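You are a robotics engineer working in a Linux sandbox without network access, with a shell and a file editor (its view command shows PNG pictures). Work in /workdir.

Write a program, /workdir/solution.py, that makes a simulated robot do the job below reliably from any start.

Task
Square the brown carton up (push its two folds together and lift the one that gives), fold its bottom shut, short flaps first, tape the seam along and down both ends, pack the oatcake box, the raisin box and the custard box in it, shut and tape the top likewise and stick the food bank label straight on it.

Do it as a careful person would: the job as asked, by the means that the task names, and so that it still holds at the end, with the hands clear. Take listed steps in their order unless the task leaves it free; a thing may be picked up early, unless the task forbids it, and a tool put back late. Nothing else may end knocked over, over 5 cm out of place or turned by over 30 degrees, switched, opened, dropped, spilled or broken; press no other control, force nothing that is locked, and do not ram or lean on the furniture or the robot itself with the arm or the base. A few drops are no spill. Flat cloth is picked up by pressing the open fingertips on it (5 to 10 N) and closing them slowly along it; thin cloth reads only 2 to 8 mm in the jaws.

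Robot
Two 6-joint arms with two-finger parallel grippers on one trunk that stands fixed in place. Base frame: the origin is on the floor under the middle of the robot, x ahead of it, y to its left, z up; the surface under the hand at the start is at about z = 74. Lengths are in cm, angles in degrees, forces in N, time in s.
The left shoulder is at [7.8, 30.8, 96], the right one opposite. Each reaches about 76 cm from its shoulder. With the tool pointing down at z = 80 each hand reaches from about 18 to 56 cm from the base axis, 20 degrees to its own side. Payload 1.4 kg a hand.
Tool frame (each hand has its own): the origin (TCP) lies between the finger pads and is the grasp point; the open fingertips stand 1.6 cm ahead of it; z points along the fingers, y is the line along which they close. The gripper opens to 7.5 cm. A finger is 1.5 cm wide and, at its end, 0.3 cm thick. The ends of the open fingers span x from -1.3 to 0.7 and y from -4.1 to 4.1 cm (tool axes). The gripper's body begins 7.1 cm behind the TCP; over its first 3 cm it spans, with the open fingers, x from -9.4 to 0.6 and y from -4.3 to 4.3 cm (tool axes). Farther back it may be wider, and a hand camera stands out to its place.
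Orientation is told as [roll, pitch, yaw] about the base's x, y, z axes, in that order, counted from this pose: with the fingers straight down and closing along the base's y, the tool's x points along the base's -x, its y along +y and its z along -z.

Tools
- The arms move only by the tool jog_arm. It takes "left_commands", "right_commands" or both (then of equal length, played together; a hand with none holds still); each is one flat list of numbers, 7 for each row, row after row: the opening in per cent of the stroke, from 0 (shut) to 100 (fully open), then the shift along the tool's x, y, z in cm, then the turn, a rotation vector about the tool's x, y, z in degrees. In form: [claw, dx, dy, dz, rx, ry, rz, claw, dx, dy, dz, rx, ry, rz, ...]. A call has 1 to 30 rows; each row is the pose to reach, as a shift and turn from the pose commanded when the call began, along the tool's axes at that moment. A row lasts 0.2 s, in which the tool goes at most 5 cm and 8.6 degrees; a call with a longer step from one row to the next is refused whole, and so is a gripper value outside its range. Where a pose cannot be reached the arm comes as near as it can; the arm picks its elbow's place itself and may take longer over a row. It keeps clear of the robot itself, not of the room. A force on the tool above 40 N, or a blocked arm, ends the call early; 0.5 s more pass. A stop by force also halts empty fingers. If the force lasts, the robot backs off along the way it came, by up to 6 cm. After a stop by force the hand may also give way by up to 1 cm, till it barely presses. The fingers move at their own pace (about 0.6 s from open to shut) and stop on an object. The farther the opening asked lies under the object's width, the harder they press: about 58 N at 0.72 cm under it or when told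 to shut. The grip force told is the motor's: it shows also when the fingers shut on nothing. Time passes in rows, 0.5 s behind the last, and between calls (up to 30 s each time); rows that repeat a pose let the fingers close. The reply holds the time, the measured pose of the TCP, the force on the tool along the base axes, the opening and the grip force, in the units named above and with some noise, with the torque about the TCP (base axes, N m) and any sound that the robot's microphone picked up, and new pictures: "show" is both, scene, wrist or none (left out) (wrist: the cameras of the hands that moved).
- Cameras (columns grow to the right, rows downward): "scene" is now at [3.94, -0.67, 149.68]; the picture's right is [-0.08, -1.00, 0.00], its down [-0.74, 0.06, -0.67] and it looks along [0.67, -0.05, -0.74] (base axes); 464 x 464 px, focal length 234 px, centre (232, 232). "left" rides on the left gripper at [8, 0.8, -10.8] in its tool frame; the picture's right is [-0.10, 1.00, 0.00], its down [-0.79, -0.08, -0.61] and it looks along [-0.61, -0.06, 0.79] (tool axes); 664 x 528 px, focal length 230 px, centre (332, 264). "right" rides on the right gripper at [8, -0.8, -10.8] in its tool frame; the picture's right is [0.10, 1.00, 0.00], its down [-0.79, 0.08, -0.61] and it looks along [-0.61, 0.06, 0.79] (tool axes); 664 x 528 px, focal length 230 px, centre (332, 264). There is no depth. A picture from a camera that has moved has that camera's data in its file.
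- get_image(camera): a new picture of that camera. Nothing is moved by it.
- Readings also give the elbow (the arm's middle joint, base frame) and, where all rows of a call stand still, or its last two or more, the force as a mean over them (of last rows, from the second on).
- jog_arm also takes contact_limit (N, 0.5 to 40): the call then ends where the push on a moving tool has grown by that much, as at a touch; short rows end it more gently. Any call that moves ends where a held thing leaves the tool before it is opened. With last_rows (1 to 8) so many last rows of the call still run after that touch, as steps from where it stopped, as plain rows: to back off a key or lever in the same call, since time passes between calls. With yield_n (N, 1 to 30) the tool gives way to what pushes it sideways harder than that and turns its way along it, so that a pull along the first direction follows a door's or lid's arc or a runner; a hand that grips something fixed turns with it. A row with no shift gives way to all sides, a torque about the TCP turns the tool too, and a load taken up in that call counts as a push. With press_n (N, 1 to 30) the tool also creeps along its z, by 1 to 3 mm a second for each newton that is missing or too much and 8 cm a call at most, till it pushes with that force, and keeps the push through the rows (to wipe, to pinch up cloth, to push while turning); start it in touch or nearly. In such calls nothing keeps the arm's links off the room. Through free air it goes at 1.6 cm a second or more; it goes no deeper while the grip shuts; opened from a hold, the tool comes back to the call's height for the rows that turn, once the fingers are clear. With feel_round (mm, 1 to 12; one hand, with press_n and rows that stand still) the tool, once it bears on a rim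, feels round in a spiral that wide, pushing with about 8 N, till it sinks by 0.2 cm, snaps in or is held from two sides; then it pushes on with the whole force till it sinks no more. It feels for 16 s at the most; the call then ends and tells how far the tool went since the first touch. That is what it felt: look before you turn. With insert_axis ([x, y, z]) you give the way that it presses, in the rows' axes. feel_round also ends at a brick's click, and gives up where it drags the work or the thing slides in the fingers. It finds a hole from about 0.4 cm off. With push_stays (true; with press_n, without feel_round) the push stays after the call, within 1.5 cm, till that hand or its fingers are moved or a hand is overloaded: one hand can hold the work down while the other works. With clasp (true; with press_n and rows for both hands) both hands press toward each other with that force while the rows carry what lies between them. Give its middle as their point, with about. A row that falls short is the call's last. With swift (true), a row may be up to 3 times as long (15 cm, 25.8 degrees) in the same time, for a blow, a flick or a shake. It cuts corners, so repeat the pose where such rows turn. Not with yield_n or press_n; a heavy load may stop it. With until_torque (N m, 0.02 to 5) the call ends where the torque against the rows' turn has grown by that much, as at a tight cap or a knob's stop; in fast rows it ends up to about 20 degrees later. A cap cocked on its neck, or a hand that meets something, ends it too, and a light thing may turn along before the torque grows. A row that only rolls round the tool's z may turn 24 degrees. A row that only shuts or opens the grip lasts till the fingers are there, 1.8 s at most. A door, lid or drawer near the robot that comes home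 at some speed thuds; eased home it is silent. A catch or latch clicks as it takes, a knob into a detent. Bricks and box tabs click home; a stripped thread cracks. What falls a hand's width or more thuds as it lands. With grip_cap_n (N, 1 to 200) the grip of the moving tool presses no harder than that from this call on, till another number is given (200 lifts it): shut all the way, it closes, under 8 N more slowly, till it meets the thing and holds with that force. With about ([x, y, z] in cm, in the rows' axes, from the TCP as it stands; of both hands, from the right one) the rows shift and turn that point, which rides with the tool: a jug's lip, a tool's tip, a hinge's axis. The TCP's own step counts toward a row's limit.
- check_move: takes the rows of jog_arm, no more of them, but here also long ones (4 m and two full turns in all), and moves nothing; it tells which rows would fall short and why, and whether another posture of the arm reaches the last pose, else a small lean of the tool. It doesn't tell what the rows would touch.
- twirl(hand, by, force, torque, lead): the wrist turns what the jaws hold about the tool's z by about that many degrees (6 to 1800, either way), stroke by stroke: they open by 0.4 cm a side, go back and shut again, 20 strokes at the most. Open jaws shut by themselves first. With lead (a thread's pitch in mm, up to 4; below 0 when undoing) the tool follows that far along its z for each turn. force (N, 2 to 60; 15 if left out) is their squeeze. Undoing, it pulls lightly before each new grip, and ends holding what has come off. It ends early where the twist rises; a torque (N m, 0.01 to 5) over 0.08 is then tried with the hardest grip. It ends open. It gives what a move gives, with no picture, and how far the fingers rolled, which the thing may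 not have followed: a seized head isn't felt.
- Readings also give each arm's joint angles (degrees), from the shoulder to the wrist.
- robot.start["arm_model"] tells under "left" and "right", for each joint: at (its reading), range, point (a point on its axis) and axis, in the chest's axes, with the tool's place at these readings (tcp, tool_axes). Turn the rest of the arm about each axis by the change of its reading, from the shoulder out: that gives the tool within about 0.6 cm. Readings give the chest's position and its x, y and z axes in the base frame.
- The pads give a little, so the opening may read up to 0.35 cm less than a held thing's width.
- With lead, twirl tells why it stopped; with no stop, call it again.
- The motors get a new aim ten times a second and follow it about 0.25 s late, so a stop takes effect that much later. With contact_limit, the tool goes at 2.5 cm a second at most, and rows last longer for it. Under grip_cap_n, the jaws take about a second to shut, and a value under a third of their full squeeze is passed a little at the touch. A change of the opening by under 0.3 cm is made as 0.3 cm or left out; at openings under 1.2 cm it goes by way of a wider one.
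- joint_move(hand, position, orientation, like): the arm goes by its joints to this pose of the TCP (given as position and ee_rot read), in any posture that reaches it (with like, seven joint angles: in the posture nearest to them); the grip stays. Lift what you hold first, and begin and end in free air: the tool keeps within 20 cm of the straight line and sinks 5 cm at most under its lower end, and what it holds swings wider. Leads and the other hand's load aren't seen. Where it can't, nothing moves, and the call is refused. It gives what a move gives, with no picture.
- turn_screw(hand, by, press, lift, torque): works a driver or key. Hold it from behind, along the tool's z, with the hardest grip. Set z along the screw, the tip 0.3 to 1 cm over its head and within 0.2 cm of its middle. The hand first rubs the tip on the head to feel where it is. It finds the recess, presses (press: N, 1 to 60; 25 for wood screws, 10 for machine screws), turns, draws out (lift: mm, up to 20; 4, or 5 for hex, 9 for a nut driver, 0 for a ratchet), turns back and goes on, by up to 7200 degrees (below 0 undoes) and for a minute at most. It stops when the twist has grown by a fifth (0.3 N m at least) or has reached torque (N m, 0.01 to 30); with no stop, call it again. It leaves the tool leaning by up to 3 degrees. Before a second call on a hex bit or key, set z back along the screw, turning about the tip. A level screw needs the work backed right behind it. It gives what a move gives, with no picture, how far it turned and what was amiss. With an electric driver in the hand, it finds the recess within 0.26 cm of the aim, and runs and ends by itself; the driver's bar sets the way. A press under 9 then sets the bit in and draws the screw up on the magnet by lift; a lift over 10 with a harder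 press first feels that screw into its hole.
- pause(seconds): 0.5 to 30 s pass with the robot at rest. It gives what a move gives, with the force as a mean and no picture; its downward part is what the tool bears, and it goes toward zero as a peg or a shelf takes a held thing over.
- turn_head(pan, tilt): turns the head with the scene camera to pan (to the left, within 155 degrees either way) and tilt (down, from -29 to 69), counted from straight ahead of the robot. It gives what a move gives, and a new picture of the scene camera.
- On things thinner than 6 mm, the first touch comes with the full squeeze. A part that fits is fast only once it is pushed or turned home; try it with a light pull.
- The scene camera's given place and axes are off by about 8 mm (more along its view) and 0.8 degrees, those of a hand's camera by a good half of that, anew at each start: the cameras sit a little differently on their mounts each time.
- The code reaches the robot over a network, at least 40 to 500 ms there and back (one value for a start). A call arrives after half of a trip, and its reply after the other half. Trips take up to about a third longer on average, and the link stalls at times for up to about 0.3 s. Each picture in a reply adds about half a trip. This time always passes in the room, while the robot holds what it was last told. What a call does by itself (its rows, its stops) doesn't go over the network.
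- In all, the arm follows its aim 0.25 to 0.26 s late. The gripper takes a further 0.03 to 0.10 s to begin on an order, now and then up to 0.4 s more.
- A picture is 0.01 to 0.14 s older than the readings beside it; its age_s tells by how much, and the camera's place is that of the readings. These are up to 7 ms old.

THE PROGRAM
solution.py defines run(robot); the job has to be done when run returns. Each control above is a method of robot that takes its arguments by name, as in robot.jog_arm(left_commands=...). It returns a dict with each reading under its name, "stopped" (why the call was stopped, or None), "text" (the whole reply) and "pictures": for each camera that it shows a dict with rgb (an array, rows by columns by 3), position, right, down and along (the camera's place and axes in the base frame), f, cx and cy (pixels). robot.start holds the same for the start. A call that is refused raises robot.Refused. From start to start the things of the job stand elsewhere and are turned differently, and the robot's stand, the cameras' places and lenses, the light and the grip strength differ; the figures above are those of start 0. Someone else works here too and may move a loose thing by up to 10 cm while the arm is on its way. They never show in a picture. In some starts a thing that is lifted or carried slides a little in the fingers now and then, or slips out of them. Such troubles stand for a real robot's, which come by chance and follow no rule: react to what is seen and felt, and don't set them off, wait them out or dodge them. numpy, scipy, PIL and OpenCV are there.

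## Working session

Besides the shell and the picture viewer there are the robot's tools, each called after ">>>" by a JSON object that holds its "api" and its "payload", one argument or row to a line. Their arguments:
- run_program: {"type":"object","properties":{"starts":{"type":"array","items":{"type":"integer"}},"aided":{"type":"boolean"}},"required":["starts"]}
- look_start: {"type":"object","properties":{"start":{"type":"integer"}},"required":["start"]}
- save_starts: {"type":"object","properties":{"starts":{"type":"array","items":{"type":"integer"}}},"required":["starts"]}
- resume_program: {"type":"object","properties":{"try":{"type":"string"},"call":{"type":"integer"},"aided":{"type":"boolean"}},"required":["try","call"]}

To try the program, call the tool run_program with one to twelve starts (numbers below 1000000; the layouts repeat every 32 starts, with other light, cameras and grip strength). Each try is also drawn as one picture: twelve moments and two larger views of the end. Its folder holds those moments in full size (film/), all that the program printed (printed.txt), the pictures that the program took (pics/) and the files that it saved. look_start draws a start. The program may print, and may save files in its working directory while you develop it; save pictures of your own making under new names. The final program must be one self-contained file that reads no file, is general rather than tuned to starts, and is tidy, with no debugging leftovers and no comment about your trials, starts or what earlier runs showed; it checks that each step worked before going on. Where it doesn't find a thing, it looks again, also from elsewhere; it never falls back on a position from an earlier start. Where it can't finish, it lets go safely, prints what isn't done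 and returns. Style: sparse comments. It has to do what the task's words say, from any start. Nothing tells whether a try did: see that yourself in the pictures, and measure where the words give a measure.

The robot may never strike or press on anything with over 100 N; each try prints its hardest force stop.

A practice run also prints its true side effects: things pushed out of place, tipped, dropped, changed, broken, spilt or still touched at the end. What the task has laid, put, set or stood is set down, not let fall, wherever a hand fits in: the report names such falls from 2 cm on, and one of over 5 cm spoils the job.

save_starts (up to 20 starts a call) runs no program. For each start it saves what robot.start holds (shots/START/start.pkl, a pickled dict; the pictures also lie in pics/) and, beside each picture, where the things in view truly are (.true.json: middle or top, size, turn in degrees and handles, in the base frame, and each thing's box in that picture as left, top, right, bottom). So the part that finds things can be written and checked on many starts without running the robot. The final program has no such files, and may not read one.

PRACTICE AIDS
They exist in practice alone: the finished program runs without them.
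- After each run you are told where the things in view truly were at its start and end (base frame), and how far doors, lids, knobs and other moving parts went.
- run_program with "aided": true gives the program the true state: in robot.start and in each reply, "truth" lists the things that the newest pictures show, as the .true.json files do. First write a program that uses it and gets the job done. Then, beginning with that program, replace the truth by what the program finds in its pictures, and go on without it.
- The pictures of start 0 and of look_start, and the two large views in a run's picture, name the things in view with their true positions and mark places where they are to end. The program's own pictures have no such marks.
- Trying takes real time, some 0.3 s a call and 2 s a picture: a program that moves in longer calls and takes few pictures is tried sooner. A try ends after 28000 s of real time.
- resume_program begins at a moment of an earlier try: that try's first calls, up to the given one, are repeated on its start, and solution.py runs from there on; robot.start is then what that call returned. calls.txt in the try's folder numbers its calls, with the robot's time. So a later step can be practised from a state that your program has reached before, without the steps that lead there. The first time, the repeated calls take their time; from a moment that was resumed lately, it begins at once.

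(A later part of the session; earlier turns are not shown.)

```bash
cd /workdir && for s in 81 57 113 49; do echo == $s; grep -n "feeder" runs/148_start$s/full.txt | cut -c1-200 | head -30; done; grep -n "    def \|^def \|^class " src/job.py
```

```text
== 81
21:[feeder t112] foo[54.4, -7.9, 81.5] y-88 t0 0.11 9 Re[0.1 -0.6 -0.2] lw=2
22:[feeder t113] foo[54.4, -7.9, 81.5] y-88 t0 0.18 11 Re[0.1 -0.6 -0.2] lw=2
23:[feeder t114] foo[54.4, -7.9, 81.5] y-88 t0 0.25 13 Re[0.1 -0.7 -0.2] lw=2
24:[feeder t116] foo[54.4, -7.9, 81.5] y-88 t0 0.29 15 Re[0. -0.8 -0.3] lw=2
25:[feeder t117] foo[54.4, -7.9, 81.5] y-88 t0 0.32 17 Re[-0. -0.8 -0.5] lw=2
26:[feeder t118] foo[54.9, -7.9, 81.5] y-87 t0 0.86 17 Re[0.4 -0.9 -0.1] lw=2
27:[feeder t119] foo[55.1, -7.9, 81.5] y-87 t0 1.16 17 Re[0.3 -1. -0.2] lw=2
28:[feeder t120] foo[55.7, -7.9, 81.5] y-87 t0 1.75 17 Re[0.5 -0.9 -0. ] lw=2
29:[feeder t122] foo[55.8, -7.9, 81.5] y-87 t0 1.89 17 Re[0.2 -0.9 -0.1] lw=2
30:[feeder t123] foo[56.4, -7.9, 81.5] y-87 t0 2.47 17 Re[0.4 -1. -0. ] lw=2
31:[feeder t124] foo[56.4, -7.9, 81.5] y-87 t0 2.50 17 Re[0.1 -1. -0.3] lw=2
32:[feeder t125] foo[57.1, -7.8, 81.5] y-86 t0 3.12 17 Re[0.3 -1. -0.2] lw=2
33:[feeder t126] foo[57.1, -7.8, 81.5] y-86 t0 3.16 17 Re[-0.1 -1.1 -0.4] lw=2
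34:[feeder t127] foo[57.6, -7.8, 81.5] y-86 t0 3.71 17 Re[0.1 -1. -0.4] lw=2
35:[feeder t128] foo[58.0, -7.8, 81.5] y-86 t0 4.07 17 Re[0. -1.1 -0.5] lw=2
36:[feeder t130] foo[58.3, -7.7, 81.5] y-86 t0 4.31 17 Re[-0.1 -1. -0.6] lw=2
37:[feeder t131] foo[59.1, -7.7, 81.5] y-86 t0 5.14 17 Re[0.3 -1. -0.1] lw=2
== 57
21:[feeder t85] foo[57.3, 0.2, 81.5] y-92 t0 0.13 9 Le[0.1 0.3 -0.1] lw=2
22:[feeder t86] foo[57.3, 0.2, 81.5] y-92 t0 0.17 11 Le[0.1 0.5 -0.2] lw=2
23:[feeder t87] foo[57.3, 0.2, 81.5] y-92 t0 0.27 13 Le[0.1 0.6 -0.2] lw=2
24:[feeder t88] foo[57.3, 0.2, 81.5] y-92 t0 0.32 15 Le[0.  0.6 -0.2] lw=2
25:[feeder t89] foo[57.3, 0.2, 81.5] y-92 t0 0.38 17 Le[-0.  0.7 -0.1] lw=2
26:[feeder t90] foo[58.0, 0.2, 81.5] y-92 t0 1.10 17 Le[0.6 1.2 0.1] lw=2
27:[feeder t90] foo[58.3, 0.2, 81.5] y-92 t0 1.39 17 Le[0.5 1.2 -0. ] lw=2
28:[feeder t91] foo[58.7, 0.1, 81.5] y-92 t0 1.81 17 Le[0.5 1.1 0. ] lw=2
29:[feeder t92] foo[59.0, 0.1, 81.5] y-92 t0 2.08 17 Le[0.4 1.1 0. ] lw=2
30:[feeder t93] foo[59.3, 0.1, 81.5] y-93 t0 2.39 17 Le[0.3 1.1 0. ] lw=2
31:[feeder t94] foo[59.8, 0.1, 81.5] y-93 t0 2.96 17 Le[0.5 1.3 0. ] lw=2
32:[feeder t95] foo[60.2, 0.1, 81.5] y-93 t0 3.36 17 Le[0.5 1.1 -0. ] lw=2
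33:[feeder t96] foo[60.4, 0.1, 81.5] y-93 t0 3.60 17 Le[0.3 1.1 0. ] lw=2
34:[feeder t97] foo[60.9, 0.0, 81.5] y-93 t0 4.00 17 Le[0.3 1.1 0. ] lw=2
35:[feeder t98] foo[61.5, 0.0, 81.5] y-93 t0 4.61 17 Le[0.5 1.3 0.1] lw=2
== 113
21:[feeder t90] foo[54.4, -7.9, 81.5] y-88 t0 0.34 9 Re[0.4 -0.4 0.1] lw=2
22:[feeder t91] foo[54.4, -7.9, 81.5] y-88 t0 0.38 11 Re[0.3 -0.5 0.1] lw=2
23:[feeder t92] foo[54.4, -7.9, 81.5] y-88 t0 0.45 13 Re[0.3 -0.6 -0.1] lw=2
24:[feeder t92] foo[54.4, -7.9, 81.5] y-88 t0 0.47 15 Re[0.2 -0.8 -0.3] lw=2
25:[feeder t93] foo[54.4, -7.9, 81.5] y-88 t0 0.55 17 Re[0.2 -0.9 -0.4] lw=2
26:[feeder t94] foo[54.4, -7.9, 81.5] y-88 t0 0.66 19 Re[0.2 -1. -0.4] lw=2
27:[feeder t95] foo[55.0, -7.9, 81.5] y-88 t0 1.27 19 Re[0.7 -1.  0.2] lw=2
28:[feeder t96] foo[56.1, -7.9, 81.5] y-88 t0 2.26 19 Re[1.3 -1.1 1. ] lw=2
29:[feeder t97] foo[56.6, -7.8, 81.5] y-88 t0 2.79 19 Re[1.4 -0.9 1.1] lw=2
30:[feeder t98] foo[57.0, -7.8, 81.5] y-88 t0 3.26 19 Re[1.5 -0.7 1.2] lw=2
31:[feeder t98] foo[57.5, -7.8, 81.5] y-88 t0 3.65 19 Re[1.5 -0.7 1.4] lw=2
32:[feeder t99] foo[57.9, -7.8, 81.5] y-88 t0 4.07 19 Re[1.5 -0.6 1.4] lw=2
33:[feeder t100] foo[58.3, -7.8, 81.5] y-88 t0 4.50 19 Re[1.5 -0.9 1.4] lw=2
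== 49
21:[feeder t90] foo[54.4, -7.9, 81.5] y-88 t0 0.82 7 Re[0.8 -0.5 0.6] lw=2
22:[feeder t91] foo[54.4, -7.9, 81.5] y-88 t0 0.86 7 Re[0.5 -0.7 -0. ] lw=2
23:[feeder t92] foo[54.4, -7.9, 81.5] y-88 t0 0.89 7 Re[0.1 -0.7 -0.3] lw=2
24:[feeder t93] foo[54.4, -7.9, 81.5] y-88 t0 0.89 7 Re[-0.3 -0.9 -0.8] lw=2
25:[feeder t94] foo[54.4, -7.9, 81.5] y-88 t0 0.93 7 Re[-0.6 -0.9 -1.1] lw=2
26:[feeder t94] foo[54.4, -7.9, 81.5] y-88 t0 0.96 7 Re[-1. -0.9 -1.1] lw=2
27:[feeder t95] foo[54.4, -7.9, 81.5] y-88 t0 0.98 7 Re[-1.4 -1. -1.1] lw=2
28:[feeder t96] foo[54.4, -7.9, 81.5] y-88 t0 1.06 7 Re[-1.7 -0.9 -1.1] lw=2
35:[feeder t115] foo[54.9, -7.9, 81.5] y-87 t0 0.68 9 Re[0.7 -0.4 0.4] lw=2
36:[feeder t116] foo[54.9, -7.9, 81.5] y-87 t0 0.72 11 Re[0.6 -0.5 0.4] lw=2
37:[feeder t116] foo[54.9, -7.9, 81.5] y-87 t0 0.77 13 Re[0.6 -0.6 0.3] lw=2
38:[feeder t117] foo[54.9, -7.9, 81.5] y-87 t0 0.84 13 Re[0.6 -0.7 0.1] lw=2
39:[feeder t118] foo[54.9, -7.9, 81.5] y-87 t0 0.84 13 Re[0.2 -0.8 -0.3] lw=2
40:[feeder t119] foo[54.9, -7.9, 81.5] y-87 t0 0.87 13 Re[-0.2 -0.8 -0.7] lw=2
41:[feeder t120] foo[54.9, -7.9, 81.5] y-87 t0 0.89 13 Re[-0.6 -0.9 -1. ] lw=2
42:[feeder t121] foo[55.1, -7.9, 81.5] y-87 t0 1.18 13 Re[-0.7 -0.9 -0.9] lw=2
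43:[feeder t121] foo[55.2, -7.9, 81.5] y-87 t0 1.26 13 Re[-1. -0.9 -1. ] lw=2
44:[feeder t122] foo[55.6, -7.9, 81.5] y-87 t0 1.64 13 Re[-1. -0.8 -1. ] lw=2
49:[feeder t142] foo[55.7, -7.9, 81.5] y-86 t0 0.63 9 Re[0.7 -0.6 0.4] lw=2
50:[feeder t143] foo[55.7, -7.9, 81.5] y-86 t0 0.66 11 Re[0.6 -0.7 0.3] lw=2
51:[feeder t144] foo[55.7, -7.9, 81.5] y-86 t0 0.69 13 Re[0.5 -0.9 0.2] lw=2
52:[feeder t145] foo[55.7, -7.9, 81.5] y-86 t0 0.72 15 Re[0.5 -0.9 0.1] lw=2
53:[feeder t146] foo[55.7, -7.9, 81.5] y-86 t0 0.80 15 Re[0.5 -1.  0.1] lw=2
54:[feeder t146] foo[55.7, -7.9, 81.5] y-86 t0 0.83 15 Re[0.1 -1. -0.3] lw=2
55:[feeder t147] foo[55.7, -7.9, 81.5] y-86 t0 0.85 15 Re[-0.3 -1.1 -0.8] lw=2
56:[feeder t148] foo[56.1, -7.9, 81.5] y-86 t0 1.20 15 Re[-0.3 -1.1 -0.8] lw=2
57:[feeder t149] foo[56.1, -7.9, 81.5] y-86 t0 1.25 15 Re[-0.7 -1.2 -0.9] lw=2
58:[feeder t150] foo[56.8, -7.8, 81.5] y-86 t0 1.93 15 Re[-0.4 -1. -0.8] lw=2
59:[feeder t150] foo[57.3, -7.8, 81.5] y-86 t0 2.40 15 Re[-0.3 -0.9 -0.7] lw=2
60:[feeder t151] foo[57.6, -7.8, 81.5] y-86 t0 2.72 15 Re[-0.4 -1. -0.8] lw=2
5:class Worker(Body):
6:    def __init__(self, robot):
15:    def slack(self, hand, aims, *without):
27:    def go(self, left=None, right=None, **options):
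31:    def one(self, hand, aims, **options):
34:    def both(self, aims, **options):
37:    def leave(self, hand):
41:    def wait(self, seconds):
44:    def look(self):
50:    def peer(self, hand):
58:    def seek(self, name, finder):
75:    def survey(self):
85:    def find_gun(self):
86:        def finder(sight):
93:    def find_label(self, needed):
94:        def finder(sight):
100:    def likeliest(self, sight, forms, guesses=()):
104:    def find_carton(self, *forms):
111:    def expect(self, place, form=None):
115:    def unmoved(self, name, old, new, within):
121:    def confirm_carton(self):
125:    def back_off(self):
147:    def attempt(self, step, *args, tries=6):
160:class Job(Worker):
161:    def begin(self):
168:    def make_room(self):
194:    def spot(self):
202:    def verge(self):
206:    def grasps(self, name, options):
215:    def lift_box(self, name, grasp):
237:    def release(self, by):
241:    def set_box(self, name, place, grasp):
248:    def parking(self, name, grasp, handy):
264:    def park(self, name):
275:    def draw(self, name):
290:    def clear_table(self):
304:    def opening_slack(self, flat):
317:    def flat_place(self, flat):
327:    def drag(self, flat, place, angle):
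339:    def find_fold(self):
343:    def lay_out(self):
355:    def pin(self, flat):
357:        def aim(x, z, press=0):
384:    def see_fold(self, flat):
394:    def square_up(self):
425:    def tip_up(self, lying, spot):
449:    def stand_up(self, hinge, form):
469:    def clasp(self, aim, force):
482:    def swing(self, goal, turn, lying=False):
484:        def aim(h, out, f, t=0, up=0):
499:    def shove(self, by):
512:    def position(self, place=None, taped_end=False):
528:    def topple(self):
530:        def aim(h, out, f, angle=0):
548:    def touch_flaps(self, aims, confirm=True):
557:    def crease(self, carton, long, hands, angles, brace=None):
583:    def feel_flap(self, carton, start):
593:    def leave_flaps(self, carton, long, angles):
596:    def fold_short(self):
598:        def within_reach(hand):
618:    def long_flaps(self):
625:    def fold_far(self, carton, start):
627:        def flap(*more):
630:        def wall(*more):
641:    def fold_near(self, carton, start):
643:        def press(z, f=0):
655:    def fold_near_packed(self, carton, start):
657:        def short(*more):
674:    def fold_far_packed(self, carton, start):
676:        def far(*more):
679:        def near(*more):
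692:    def fold_long(self):
707:    def hold(self, carton):
721:    def confirm_gun(self, gun):
724:    def swivel_gun(self, to):
726:        def within_reach(t, turn):
746:    def gun_slack(self, gun):
749:    def gun_station(self, gun):
758:    def grip_gun(self, gun, width):
768:    def lay_gun(self, place, aim, *away):
778:    def fetch_gun(self, gun):
780:        def carried(aim, place):
785:        def rating(aim, place):
808:    def ready_gun(self):
821:    def stow_gun(self):
831:    def take_gun(self):
845:    def run_tape(self, carton):
847:        def aim(y, *more):
851:        def roll(y, z, fy=0, fz=0, **options):
897:    def tape_end(self, second):
917:    def put_in(self, name):
946:    def inside(self, name):
951:    def pack(self, name):
960:    def take_label(self):
962:        def rating(hand, tilt):
982:    def stick_label(self):
1009:    def smooth_label(self):
1022:    def plan(self):
1023:        def shut(end):
```

```bash
cd /workdir && sed -n 1,205p src/job.py
```

```text
# ---------------------------------------------------------------- looking and recovering

class Worker(Body):
    def __init__(self, robot):
        super().__init__(robot)
        self.packed, self.missed, self.put_down = [], [], None
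        self.form, self.hinge, self.limp, self.fallen = FLAT_FORM, None, True, False
        self.label = self.gun_home = self.feeder_home = self.holder = None
        pictures = robot.start['pictures']
        self.white = {hand: table_shade(View(pictures[hand]))[1] for hand in HANDS}
        self.mount = {hand: find_hand_mount(pictures[hand], self.white[hand], self.arm[hand]) for hand in HANDS}

    def slack(self, hand, aims, *without):
        """The least room, in cm, that these aims leave to the joints' limits and to things not meant to be touched."""
        least = np.inf
        for aim in aims:
            q, margin = aim.joints(hand)
            if margin < 0:
                return margin - 10
            s = balls(hand, q, (aim.grip or 0) * 0.075)
            asked = balls(hand, q + give(hand, q, aim.p, aim.f)) if aim.f.any() else s
            least = min(least, margin / 3, off_plate(s), off_plate(asked), *(b.gap(s) for b in self.blocks(*without)[1:]))
        return least

    def go(self, left=None, right=None, **options):
        if not self.move(left, right, **options):
            raise Trouble('an arm was stopped')

    def one(self, hand, aims, **options):
        self.go(**{hand: aims}, **options)

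    def both(self, aims, **options):
        self.go(*map(aims, HANDS), **options)

    def leave(self, hand):
        way, self.arm[hand].way_out = self.arm[hand].way_out, []
        self.one(hand, way, step=1.5)

    def wait(self, seconds):
        self.take(self.robot.pause(seconds=seconds))

    def look(self):
        view = View(self.robot.get_image(camera='scene')['pictures']['scene'], self.mount['scene'])
        arms = np.vstack([self.shape(h, ik(h, arm.p, arm.R)[0]) for h, arm in self.arm.items()])
        self.sight = Sight(view, table_shade(view)[0], arms)
        return self.sight

    def peer(self, hand):
        """A look through a hand's camera, with the dark fingers left out."""
        sight = Sight(View(self.robot.get_image(camera=hand)['pictures'][hand], self.mount[hand]), self.white[hand])
        arm = self.arm[hand]
        wedge = sight.area([arm.point(A(0.7, s * (arm.width / 2 + y), z)) for s in (1, -1) for y, z in ((1, 2.4), (6, -6), (6, -13))])
        sight.seen = 1 - cv2.dilate(cv2.medianBlur(fingers(sight.shade), 15), KERNEL) * wedge
        return sight

    def seek(self, name, finder):
        """Finds a thing in the newest picture, or else from other places."""
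        found = finder(self.sight)
        for pan, tilt in ((25, 62), (-25, 62)):
            if found is None:
                self.take(self.robot.turn_head(pan=pan, tilt=tilt))
                found = finder(self.look())
                self.take(self.robot.turn_head(**HEAD))
        for hand in HANDS:
            if found is None:
                self.travel(**{hand: LOOKOUT[hand]})
                found = finder(self.peer(hand))
                self.rest()
        if found is None:
            raise Trouble(f'the {name} is not to be seen as it should be')
        return found

    def survey(self):
        self.rest()
        self.look()
        for name in BOXES:
            if name not in self.packed:
                self.things[name] = self.seek(name, lambda sight: sight.box(name, self.top))
        self.find_gun()
        self.find_label(self.label is None)
        note(self, 'survey')

    def find_gun(self):
        def finder(sight):
            gun = None if self.fallen else sight.gun(self.top)
            return gun or self.gun_home and sight.tumbled_gun(Block((self.edge + 23, -35, TABLE), 0, (46, 80, 5)), self.things['carton'])

        self.things['gun'] = self.seek('tape gun', finder)
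        self.fallen = isinstance(self.things['gun'], Tumbled)

    def find_label(self, needed):
        def finder(sight):
            return sight.label(Block((self.edge + 36, self.side - 50, TABLE), 0, (36, 100, 5)))

        self.label = self.seek('label', finder) if needed else finder(self.sight) or self.label
        self.things['feeder'] = Block(self.label.at(1.4), self.label.yaw, (14.2, 12, 7.6))

    def likeliest(self, sight, forms, guesses=()):
        fits = [(sight.card(self.top, self.things.get('gun'), form, guess), form) for form, guess in zip_longest(forms, guesses)]
        return max((f for f in fits if f[0] and f[0].fit > (0.8 if f[1] is LYING_FORM else 0.88)), key=lambda f: f[0].fit, default=None)

    def find_carton(self, *forms):
        """Surveys the table and finds the carton in the form it last had, or in the likeliest of those given."""
        self.survey()
        self.things['carton'], self.form = self.seek('carton', lambda sight: self.likeliest(sight, forms or [self.form]))
        note(self, 'carton')
        return self.things['carton']

    def expect(self, place, form=None):
        self.form = form or self.form
        self.things['carton'] = Block(place.foot, place.yaw, self.form.size)

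    def unmoved(self, name, old, new, within):
        note(self, 'unmoved', name, new and (new.foot - old.foot)[:2], new and round(wrap(new.yaw - old.yaw, 180), 1), getattr(new, 'fit', ''))
        if new is None or norm(new.foot - old.foot) > within or abs(wrap(new.yaw - old.yaw, 180)) > 5 * within:
            raise Trouble(f'the {name} has moved')
        return new

    def confirm_carton(self):
        carton = self.things['carton']
        self.unmoved('carton', carton, self.look().card(self.top, self.things.get('gun'), self.form, carton), 1.6)

    def back_off(self):
        """Sets down what a hand still holds and takes both hands clear."""
        for hand, arm in self.arm.items():
            if arm.width < 1 and arm.load:
                arm.held = arm.load = self.put_down = None
                self.fallen |= hand == 'right'
            way, arm.way_out, arm.loose = arm.way_out, [], arm.loose and self.holder is not None
            if not way and norm(arm.p - REST[hand].p) > 4:
                grip = arm.grip if arm.held is not None or arm.grip < 5 and arm.width < 0.15 else min(100, arm.width / 0.075 + 30)
                here = Aim(arm.p, arm.R, TCP, grip=grip)
                backward = -arm.R[:, 2] * (arm.held is None)
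                options = [here.but(by) for by in (backward * 5 + Z * 3, backward * 2 + Z * 5, Z * 5, Z * 2)]
                way = [here, next((aim for aim in options if self.slack(hand, [aim], *self.things) > 0), here)]
            if way:
                self.move(**{hand: way}, step=1.2)
                self.align(arm)
        for _ in range(3):
            try:
                return self.put_down and self.put_down()
            except Trouble as trouble:
                print(f'setting down: {trouble}')

    def attempt(self, step, *args, tries=6):
        for left in reversed(range(tries)):
            try:
                return step(*args)
            except Trouble as trouble:
                print(f'{step.__name__}: {trouble}')
                self.back_off()
                if not left:
                    raise


# ---------------------------------------------------------------- the job

class Job(Worker):
    def begin(self):
        self.rest()
        self.mount['scene'] = find_mount(self.take(self.robot.turn_head(**HEAD))['pictures']['scene'])
        self.edge, self.side = self.look().table()
        self.top = Block((self.edge + 26, self.side - 63, TABLE), 0, (52, 126, 5))
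        self.find_carton()

    def make_room(self):
        """Eases the label feeder back a little where it leaves the carton too little room."""
        for _ in range(3):
            self.find_carton()
            label, self.feeder_home = self.label, self.feeder_home or self.label
            by = min(56 - self.things['feeder'].corners()[:, 0].min(), 4.2 - norm(label.foot - self.feeder_home.foot))
            if by < 0.7:
                return
            way = (-3, 4), (-2.5, -5.7), (1, -5.7), (3.2, -5.7)
            ways = [(hand, [label_aim(label, hand, *at, 0, tilt) for at in way]) for hand in HANDS for tilt in (56, 52)]
            hand, way = max(ways, key=lambda way: min(self.slack(*way, 'feeder'), 2))
            arm, along = self.arm[hand], label.W @ X
            self.travel(**{hand: way[0]})
            self.one(hand, way[1:3], step=2)
            self.steady(hand)
            arm.way_out = way[2::-1]
            self.one(hand, way[3], step=0.6)
            start, push, lead, moved = arm.point(), 7, 0, 0
            while push < 26 and moved < by + 0.2 and lead < by + 2:
                self.one(hand, way[3].but(along * lead, p=start, f=along * push - Z * 2), step=0.5)
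                moved = (arm.point() - start) @ along
                push, lead = (push + 2, lead + 0.1) if moved < 0.8 else (push, lead + 0.4)
                note(self, 'feeder', 'food bank label', moved, push)
            self.leave(hand)

    @property
    def spot(self):
        """Where the carton is worked on."""
        limit = self.things['feeder'].corners()[:, 0].min() - 15
        return Block((max(min(39, limit), self.edge + 9), -1, TABLE), 0, self.form.size)

    # ------------------------------------------------------------ boxes

    @property
    def verge(self):
        """How far to the left the boxes have to lie to be out of the way."""
        return min(25.5, self.side - 21)
```

```bash
cd /workdir && sed -n 290,450p src/job.py; diff <(sed -n '/def make_room/,/def spot/p' src_bak147/job.py) <(sed -n '/def make_room/,/def spot/p' src/job.py)
```

```text
    def clear_table(self):
        zone = Block((50, self.verge - 40, TABLE), 0, (70, 80, 5))
        for _ in range(8):
            self.find_carton()
            names = [name for name in BOXES if name in self.things and zone.gap(self.things[name].rim()) < 0]
            if not names:
                return
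            names.sort(key=lambda name: -self.things[name].foot[1])
            if not any(map(self.park, names)):
                self.draw(names[0])
        raise Trouble('no way to move the boxes aside')

    # ------------------------------------------------------------ squaring up

    def opening_slack(self, flat):
        swept = Block(flat.at(0, 6), flat.yaw, (25.2, 49.4, 15))
        room = min(spacing(b, swept) for name, b in self.things.items() if name != 'carton')
        room = min(room, flat.at(-14, 6)[0] - self.edge, flat.corners()[:, 0].min() - self.edge + 2)
        if room < 0:
            return room - 3
        tube = Block(flat.at(0, 7.6), flat.yaw, TUBE)
        feel, hold = pin_aims(flat)
        right = [raise_aim(flat, 0.2, a, out) for a, out in ((0, 2.5), (45, 0), (90, 0), (140, 0))]
        right += [upend_aim(tube, 0, *more, grip=100) for more in ((45, -2.5), (27, 2.5, 0))]
        left = min(self.slack('left', [feel.but(Z * 5, f=Z * 0), feel, hold], 'carton'), (flat.foot[1] + 19) / 2)
        return min(room, left, self.slack('right', right, 'carton'))

    def flat_place(self, flat):
        places = [Block((x, y, TABLE), yaw, FLAT) for x in np.r_[37:42:0.5, 42:54] for y in range(-20, -3, 2) for yaw in range(-20, 21, 5)]
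        places.sort(key=lambda b: norm(b.foot - flat.foot) + abs(b.yaw - flat.yaw) / 6 + abs(b.yaw) / 4 + abs(b.foot[1] + 12) / 3 + 9 * (b.foot[1] < -15))
        best = -np.inf, None
        for place in places:
            best = max(best, (self.opening_slack(place), place), key=lambda b: b[0])
            if best[0] > 1.2:
                break
        return best

    def drag(self, flat, place, angle):
        above = 6 + 2 * WIDE * sin(angle)
        self.travel(*(drag_aim(flat, h, above) for h in HANDS))
        self.confirm_carton()
        self.both(lambda h: drag_aim(flat, h, 0.2), step=1.5)
        z = {h: self.arm[h].point()[2] - TABLE for h in HANDS}
        way = [blend(flat, place, t) for t in np.linspace(0, 1, 5)]
        pull = {h: unit(drag_aim(place, h, 0).p - drag_aim(flat, h, 0).p + 1e-3) * 3 - Z * 6 for h in HANDS}
        self.both(lambda h: [drag_aim(flat, h, z[h], -Z * 6)] + [drag_aim(b, h, z[h], pull[h]) for b in way], step=1.2)
        self.both(lambda h: [drag_aim(place, h, z[h], -Z * 3), drag_aim(place, h, z[h]), drag_aim(place, h, above)])
        self.things['carton'] = Block(place.foot, place.yaw, FLAT + Z * (above - 6))

    def find_fold(self):
        """The carton's outline when flat, and how far its wall stands up."""
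        return unfolded(self.find_carton(FLAT_FORM, TUBE_FORM), self.form)

    def lay_out(self):
        """Slides the carton, while it is still about flat, to where both hands can open it."""
        flat, angle = self.find_fold()
        for _ in range(3 * (angle < 35)):
            slack, place = self.flat_place(flat)
            note(self, 'lay', place.foot, place.yaw, slack, self.opening_slack(flat))
            if self.opening_slack(flat) > min(slack - 0.5, 0.7) and abs(flat.yaw) < 22:
                break
            self.drag(flat, place, angle)
            flat, angle = self.find_fold()
        return flat, angle

    def pin(self, flat):
        """Gets the left fingertip onto the lower layer; returns the table's height as the right one reads it."""
        def aim(x, z, press=0):
            return feel.but(flat.W @ A(x + 1.6, 0, z), f=-Z * press)

        (feel, hold), over = pin_aims(flat), raise_aim(flat, 0, 0, 2.5)
        self.travel(aim(-1.6, 5), over.but(Z * 8))
        self.confirm_carton()
        self.go(aim(-1.6, -0.8), over.but(-Z * 0.6), step=1.2)
        z, floor = (self.arm[h].point()[2] - TABLE for h in HANDS)
        self.go(aim(-1.6, z, 11))
        bare, x, up = self.left.point()[2], 1.0, 0.45
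        for _ in range(5):
            self.left.way_out = [aim(x, z + 0.7), aim(x - 2.5, z + 2), aim(x - 2.5, 7)]
            self.go([aim(x - 2.6, z + up + 0.4), aim(x - 1.8, z + up), aim(x, z + up)], step=0.5)
            height = self.left.point()[2] - TABLE - z
            self.go(aim(x, z + 0.35, 11))
            thickness = self.left.point()[2] - bare
            note(self, 'pin', height, thickness)
            if 0.12 < thickness < 0.55:
                hold = hold.but(p=self.left.aim.p)
                self.go(hold, turn=3)
                self.left.way_out = [hold.but(flat.W @ A(*by), f=Z * 0) for by in ((0, 0, 0.4), (-2, 0, 1.7), (-3, 0, 7))]
                note(self, 'pinned', hold.f)
                return floor
            self.go([aim(x, z + 2), aim(x - 2.6, z + 2)], step=1)
            x, up = (x + 0.8, up - height + 0.7) if thickness < 0.55 else (x, up - max(height - 0.85, 0.2))
        raise Trouble('found no hold on the lower layer')

    def see_fold(self, flat):
        """Like find_fold, with the hands staying on the carton."""
        guesses = flat, Block(flat.at(0, 7.6), flat.yaw, TUBE)
        carton, self.form = self.likeliest(self.look(), (FLAT_FORM, TUBE_FORM), guesses) or (None, self.form)
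        if carton is None:
            raise Trouble('lost sight of the carton')
        self.things['carton'] = carton
        note(self, 'carton')
        return unfolded(carton, self.form)

    def square_up(self):
        flat, angle = self.lay_out()
        if angle > 85:
            return
        floor = self.pin(flat)
        flat, angle = self.see_fold(flat)
        if angle < 35 and spacing(flat, self.things['feeder']) < -0.9:
            raise Trouble('the carton slid under the label')
        self.go(right=[raise_aim(flat, floor + 0.25, max(angle - 20, 0), out) for out in (2, -2.4)], step=0.6)
        touch = (self.right.aim.p - self.right.point()) @ flat.W @ Y - 2 if angle < 5 else 0
        note(self, 'under', touch)
        self.go(right=[raise_aim(flat, floor, max(a, angle - 20), touch * (1 - a / 90), 6 if a < 5 else 4.5)
                       for a in (0, 3, 10, 20, 30, 45, 60)], step=1.2)
        note(self, 'raised')
        if self.see_fold(flat)[1] < 40:
            raise Trouble('the fold did not come up')
        bend = 139
        for _ in range(3):
            self.go(right=[raise_aim(flat, floor, a, 0, 4) for a in np.linspace(75, bend, 6)], step=1.2)
            note(self, 'bent', bend)
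            self.wait(8)
            self.go(right=[raise_aim(flat, floor, a, 1) for a in (bend - 10, 112, 100)] + [raise_aim(flat, floor, 88, 5)], step=1.5)
            angle = self.see_fold(flat)[1]
            if not 55 < angle < 88:
                break
            bend = min(bend + (91 - angle) * 1.5, 152)
        self.go(right=self.right.aim.but((0, -3, 3)))
        self.leave('left')
        if self.find_fold()[1] < 84:
            raise Trouble('the carton is not square')

    def tip_up(self, lying, spot):
        """Takes the lying carton by its upper near flap, draws it upright and carries it to the spot."""
        near = Block(lying.at(spot.foot[0] - lying.at(lying.size[0] / 2 + WIDE)[0]), lying.yaw, lying.size)
        goal = Block(spot.at(-lying.size[0] / 2 - WIDE - 1, np.clip(near.foot[1] - spot.foot[1], 0, 5) * self.limp), spot.yaw, lying.size)
        way = [upend_aim(lying, 0, 50, -3, grip=100).but((0, -3, 2)), upend_aim(lying, 0, 45, -2.5, 0, 100), upend_aim(lying, 0, up=0, grip=100)]
        self.travel(right=way[0])
        self.confirm_carton()
        self.right.way_out, self.right.loose = way[::-1], True
        self.go(right=way[1:], step=2)
        self.go(right=[upend_aim(lying, 0, up=0, grip=45), upend_aim(lying, 10, grip=32), upend_aim(lying, 20, grip=20)], step=1.5)
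        self.go(right=upend_aim(lying, 20), hold=4, grip_cap_n=20)
        note(self, 'pinched', self.right.width)
        if not 0.1 < self.right.width < 1:
            raise Trouble('missed the flap')
        self.right.way_out, self.right.loose = [upend_aim(near, 70, 55, -4, grip=100)], False
        self.go(right=[upend_aim(blend(lying, near, min((a - 20) / 40, 1)), a, up=a / 55) for a in range(27, 91, 9)], step=2, turn=3)
        note(self, 'stood')
        self.right.way_out = []
        start, end = (upend_aim(place, 90, up=2.6) for place in (near, goal))
        self.go(right=[start, end.but(Y * np.clip(end.p[1] - start.p[1], -2, 2)), end], step=1.2, turn=3)
        note(self, 'carried')
        self.go(right=[upend_aim(goal, 90, up=0.3), upend_aim(goal, 90, up=0.3, grip=50)], step=1, hold=2)
        self.go(right=[upend_aim(goal, 90, 60, -5, grip=70), upend_aim(goal, 90, 50, -6, grip=70).but((-2, -3, 0))], step=1.5)

    def stand_up(self, hinge, form):
        upright = LIMP_FORM if self.limp else standing(hinge, 0, 0, 0)
6c6
<             by = min(56 - self.things['feeder'].corners()[:, 0].min(), 4 - norm(label.foot - self.feeder_home.foot))
---
>             by = min(56 - self.things['feeder'].corners()[:, 0].min(), 4.2 - norm(label.foot - self.feeder_home.foot))
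18,22c18,22
<             start, push, moved = arm.point(), 7, 0
<             while push < 26 and moved < by - 0.4:
<                 self.one(hand, way[3].but(along * moved, p=start, f=along * push - Z * 2), step=0.5)
<                 gained = (arm.point() - start) @ along - moved
<                 push, moved = push + np.clip(3 - 3.5 * gained, -3, 2.5), moved + gained
---
>             start, push, lead, moved = arm.point(), 7, 0, 0
>             while push < 26 and moved < by + 0.2 and lead < by + 2:
>                 self.one(hand, way[3].but(along * lead, p=start, f=along * push - Z * 2), step=0.5)
>                 moved = (arm.point() - start) @ along
>                 push, lead = (push + 2, lead + 0.1) if moved < 0.8 else (push, lead + 0.4)
```

```bash
cd /workdir && cat src/bot.py
```

```text
# ---------------------------------------------------------------- motion

HANDS = ('left', 'right')
TCP, TIP = A(0, 0, 0), A(-0.1, 0, 1.6)
TABLE, CLEAR = 74.0, 3.0


class Trouble(Exception):
    pass


class Aim:
    """Where the tool point `at` is to be, the tool's axes, the force it exerts and the grip."""

    def __init__(self, p, R, at=TIP, f=(0, 0, 0), grip=None):
        self.p, self.R, self.at, self.f, self.grip = A(*p), R, A(*at), A(*f), grip

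    def point(self, at):
        return self.p + self.R @ (at - self.at)

    def but(self, by=(0, 0, 0), **changes):
        aim = Aim(**{**vars(self), **changes})
        aim.p = aim.p + A(*by)
        return aim

    def joints(self, hand):
        return ik(hand, self.point(TCP), self.R)


REST = {hand: Aim((17, 47 * s, 101), lean(55 * s, 8), TCP) for hand, s in SIDE.items()}


class Arm:
    def __init__(self, hand, reading):
        self.hand, self.load, self.held, self.loose, self.way_out = hand, None, None, False, []
        self.grip = 100 if reading[hand + '_grip_width'] > 7 else 0
        self.read(reading)
        self.settle()

    def read(self, reading):
        hand = self.hand
        self.p, self.R = A(*reading[hand + '_position']), rpy(*reading[hand + '_ee_rot'])
        self.force, self.width = A(*reading[hand + '_force']), reading[hand + '_grip_width']

    def settle(self):
        self.sent = self.p, self.R
        self.aim = Aim(self.p, self.R, TCP, grip=self.grip)
        self.q, self.play, self.trim = self.aim.joints(self.hand)[0], np.zeros(6), np.zeros(6)

    def point(self, at=None):
        return self.p + self.R @ (self.aim.at if at is None else at)

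    def command(self, aim):
        """The pose to ask for, so that the soft joints come to rest at the aim."""
        q = aim.joints(self.hand)[0]
        self.play = np.clip(self.play + (q - self.q) / 0.12, -1, 1)
        self.trim = self.trim * np.exp(-norm(q - self.q) / 40)
        self.q, self.aim, self.grip = q, aim, aim.grip
        ask = q + self.play * FRICTION + self.trim + give(self.hand, q, aim.p, aim.f)
        if self.load:
            ask += give(self.hand, q, aim.point(self.load[1]), self.load[0] * Z)
        return fk(self.hand, np.clip(ask, LIMITS[:, 0] + 0.7, LIMITS[:, 1] - 0.7))


def between(hand, a, b, t, swing):
    f = a.f + (b.f - a.f) * t
    if swing:
        qa, qb = a.joints(hand)[0], b.joints(hand)[0]
        p, R = fk(hand, qa + (qb - qa) * t)
        return Aim(p + R @ b.at, R, b.at, f, b.grip)
    start = a.point(b.at)
    return Aim(start + (b.p - start) * t, a.R @ rotv(logr(a.R.T @ b.R) * t), b.at, f, b.grip)


def span(a, b, step, turn):
    return max(norm(b[0] - a[0]) / step, norm(logr(a[1].T @ b[1])) / turn)


class Body:
    def __init__(self, robot):
        self.robot, self.last = robot, robot.start
        self.arm = {hand: Arm(hand, robot.start) for hand in HANDS}
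        self.left, self.right = self.arm['left'], self.arm['right']
        self.table, self.things = Block((65, -10, TABLE - 10), 0, (90, 150, 10)), {}

    def blocks(self, *without):
        return [self.table] + [b for name, b in self.things.items() if name not in without]

    def take(self, reply):
        self.last = reply
        for arm in self.arm.values():
            arm.read(reply)
        return reply

    def move(self, left=None, right=None, step=4.0, turn=7.5, hold=0, swing=False, **options):
        """Runs the hands through their aims together; False if the robot stopped short."""
        ways = {h: list(w) if isinstance(w, (list, tuple)) else [w]
                for h, w in zip(HANDS, (left, right)) if w is not None}
        rows = {h: [] for h in ways}
        for k in range(max(map(len, ways.values()))):
            legs, count = {}, 1
            for h, way in ways.items():
                a, b = self.arm[h].aim, way[min(k, len(way) - 1)]
                b = b.but(grip=a.grip) if b.grip is None else b
                poses = [between(h, a, b, t, swing) for t in np.linspace(0, 1, 5 if swing else 2)]
                poses = [(m.point(TCP), m.R) for m in poses]
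                length = sum(span(p, q, step, turn) for p, q in zip(poses, poses[1:]))
                legs[h], count = (a, b), max(count, int(np.ceil(max(length, norm(b.f - a.f) / 2.5))))
            for i in range(1, count + 1):
                for h, (a, b) in legs.items():
                    rows[h].append((*self.arm[h].command(between(h, a, b, i / count, swing)), b.grip))
        return self.play({h: r + r[-1:] * hold for h, r in rows.items()}, **options)

    def play(self, rows, **options):
        queue, at = [], {h: self.arm[h].sent for h in rows}
        for row in zip(*rows.values()):
            row = dict(zip(rows, row))
            count = int(max(span(at[h], row[h], 4.9, 8.4) for h in row)) + 1
            for t in np.arange(1, count + 1) / count:
                queue.append({h: (at[h][0] + (p - at[h][0]) * t, at[h][1] @ rotv(logr(at[h][1].T @ R) * t), grip)
                              for h, (p, R, grip) in row.items()})
            at = row
        for i in range(0, len(queue), 30):
            part, commands = queue[i:i + 30], {}
            for h in rows:
                p, R = self.arm[h].sent
                commands[h + '_commands'] = [float(v) for row in part for v in
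                                             (row[h][2], *(R.T @ (row[h][0] - p)), *logr(R.T @ row[h][1]))]
                self.arm[h].sent = part[-1][h][:2]
            try:
                reply = self.take(self.robot.jog_arm(**commands, **options))
            except self.robot.Refused:
                reply = {'stopped': 'refused', 'text': ''}
            lost = re.search(r'row (\d+) \((\w+) hand\): the held thing left', reply['text'])
            if lost and self.arm[lost[2]].loose:
                return self.play_on(queue[i + int(lost[1]) - 1:], **options)
            short = re.findall(r'short by ([\d.]+) cm and ([\d.]+) degrees', reply['text'])
            if reply['stopped'] or any(float(cm) > 1 or float(degrees) > 5 for cm, degrees in short):
                for h in HANDS if reply['stopped'] else rows:
                    self.arm[h].settle()
                return False
        return True

    def play_on(self, queue, **options):
        """The jaws can't tell whether they hold paper or loose card, so such a stop means nothing."""
        rows = {h: [row.get(h, (*arm.sent, arm.grip)) for row in queue] for h, arm in self.arm.items()}
        for arm in self.arm.values():
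            arm.sent = arm.p, arm.R
        return self.play(rows, **options)

    def steady(self, *hands, within=0.15, tries=3):
        """Trims the joints of hands in free air until the readings meet the aims."""
        for _ in range(tries):
            rows = {}
            for h in hands:
                arm = self.arm[h]
                if norm(arm.point(arm.aim.at) - arm.aim.p) > within:
                    error = arm.q - ik(h, arm.p, arm.R)[0]
                    off = np.abs(error) > 0.1
                    arm.trim = arm.trim + np.where(off & (arm.play * error > 0), np.clip(error, -3, 3), 0)
                    arm.play = np.where(off, np.sign(error), arm.play)
                    rows[h] = [(*arm.command(arm.aim), arm.grip)]
            if not rows or not self.play(rows):
                break

    def shape(self, hand, q):
        arm = self.arm[hand]
        s = balls(hand, q, arm.grip * 0.075)
        if arm.held is None:
            return s
        p, R = fk(hand, q)
        return np.vstack([s, np.column_stack([p + arm.held[:, :3] @ R.T, arm.held[:, 3]])])

    def leeway(self, q, hands):
        s = {h: self.shape(h, q[h]) for h in HANDS}
        moving = np.vstack([s[h] for h in hands])
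        return min(apart(*s.values()) - 1, off_plate(moving) + 1, *(b.gap(moving) for b in self.blocks()))

    def routes(self, start, goal):
        def raised(q, by, hands):
            return {h: q[h] + A(0, -by, 0, 0, 0, 0) * (h in hands) for h in HANDS}

        both = [h for h in HANDS if goal[h] is not start[h]]
        rest = {h: REST[h].joints(h)[0] if h in both else start[h] for h in HANDS}
        stops = [[]] + [[{**start, h: goal[h]}] for h in both if len(both) == 2] + [[rest], [rest, {**goal, 'left': rest['left']}]]
        for middle in stops:
            for up, down in ((0, 0), (0, 10), (10, 0), (10, 10), (10, 22), (22, 10), (22, 22), (35, 35)):
                way = [start, *middle, goal]
                path = [start]
                for a, b in zip(way, way[1:]):
                    hands = [h for h in HANDS if a[h] is not b[h]]
                    path += [raised(a, up, hands)] * (up > 0) + [raised(b, down, hands)] * (down > 0) + [b]
                yield path

    def travel(self, left=None, right=None, **options):
        """Swings the hands to their aims on a way that keeps clear of everything known."""
        aims = {h: aim for h, aim in zip(HANDS, (left, right)) if aim is not None}
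        if any(aim.joints(h)[1] < -6 for h, aim in aims.items()):
            raise Trouble('a place is out of reach')
        for h, aim in aims.items():
            self.arm[h].grip = max(self.arm[h].grip, aim.grip or 0)
        start = {h: self.arm[h].q for h in HANDS}
        goal = {**start, **{h: aim.joints(h)[0] for h, aim in aims.items()}}
        ends = [(q, min(self.leeway(q, aims), CLEAR) - 0.4) for q in (start, goal)]
        best = -np.inf, None
        for path in self.routes(start, goal):
            worst = 0
            for a, b in zip(path, path[1:]):
                count = int(max(np.abs(a[h] - b[h]).max() for h in aims) / 4) + 2
                for t in np.arange(1, count + 1) / count:
                    q = {h: a[h] + (b[h] - a[h]) * t for h in HANDS}
                    need = min(CLEAR, *(gap + 0.04 * max(norm(q[h] - end[h]) for h in aims) for end, gap in ends))
                    worst = min(worst, self.leeway(q, aims) - need)
                    if worst < best[0]:
                        break
            if worst > best[0]:
                best = worst, path
            if worst == 0:
                break
        if best[0] < -2:
            raise Trouble('no free way for the arms')
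        ways = {h: [Aim(*fk(h, q[h]), TCP, grip=aim.grip) for q in best[1][1:-1]] + [aim] for h, aim in aims.items()}
        if not self.move(**ways, swing=True, **options):
            raise Trouble('an arm was stopped on its way')

    def rest(self, *hands):
        away = [h for h in hands or HANDS if norm(self.arm[h].q - REST[h].joints(h)[0]) > 1]
        if away:
            self.travel(**{h: REST[h] for h in away})
        for h in away:
            self.align(self.arm[h])

    def align(self, arm):
        """Gives the robot a whole pose again if the rows, which are relative, have drifted off it."""
        if span(arm.sent, (arm.p, arm.R), 1.2, 2.5) > 1:
            note(self, 'align', arm.hand, arm.sent[0] - arm.p, logr(arm.sent[1].T @ arm.R))
            try:
                self.take(self.robot.joint_move(hand=arm.hand, position=arm.sent[0].tolist(), orientation=to_rpy(arm.sent[1]).tolist(),
                                                like=np.insert(arm.q, 2, 0).tolist()))
            except self.robot.Refused:
                arm.settle()
            note(self, 'align', arm.hand, arm.sent[0] - arm.p, logr(arm.sent[1].T @ arm.R))
```

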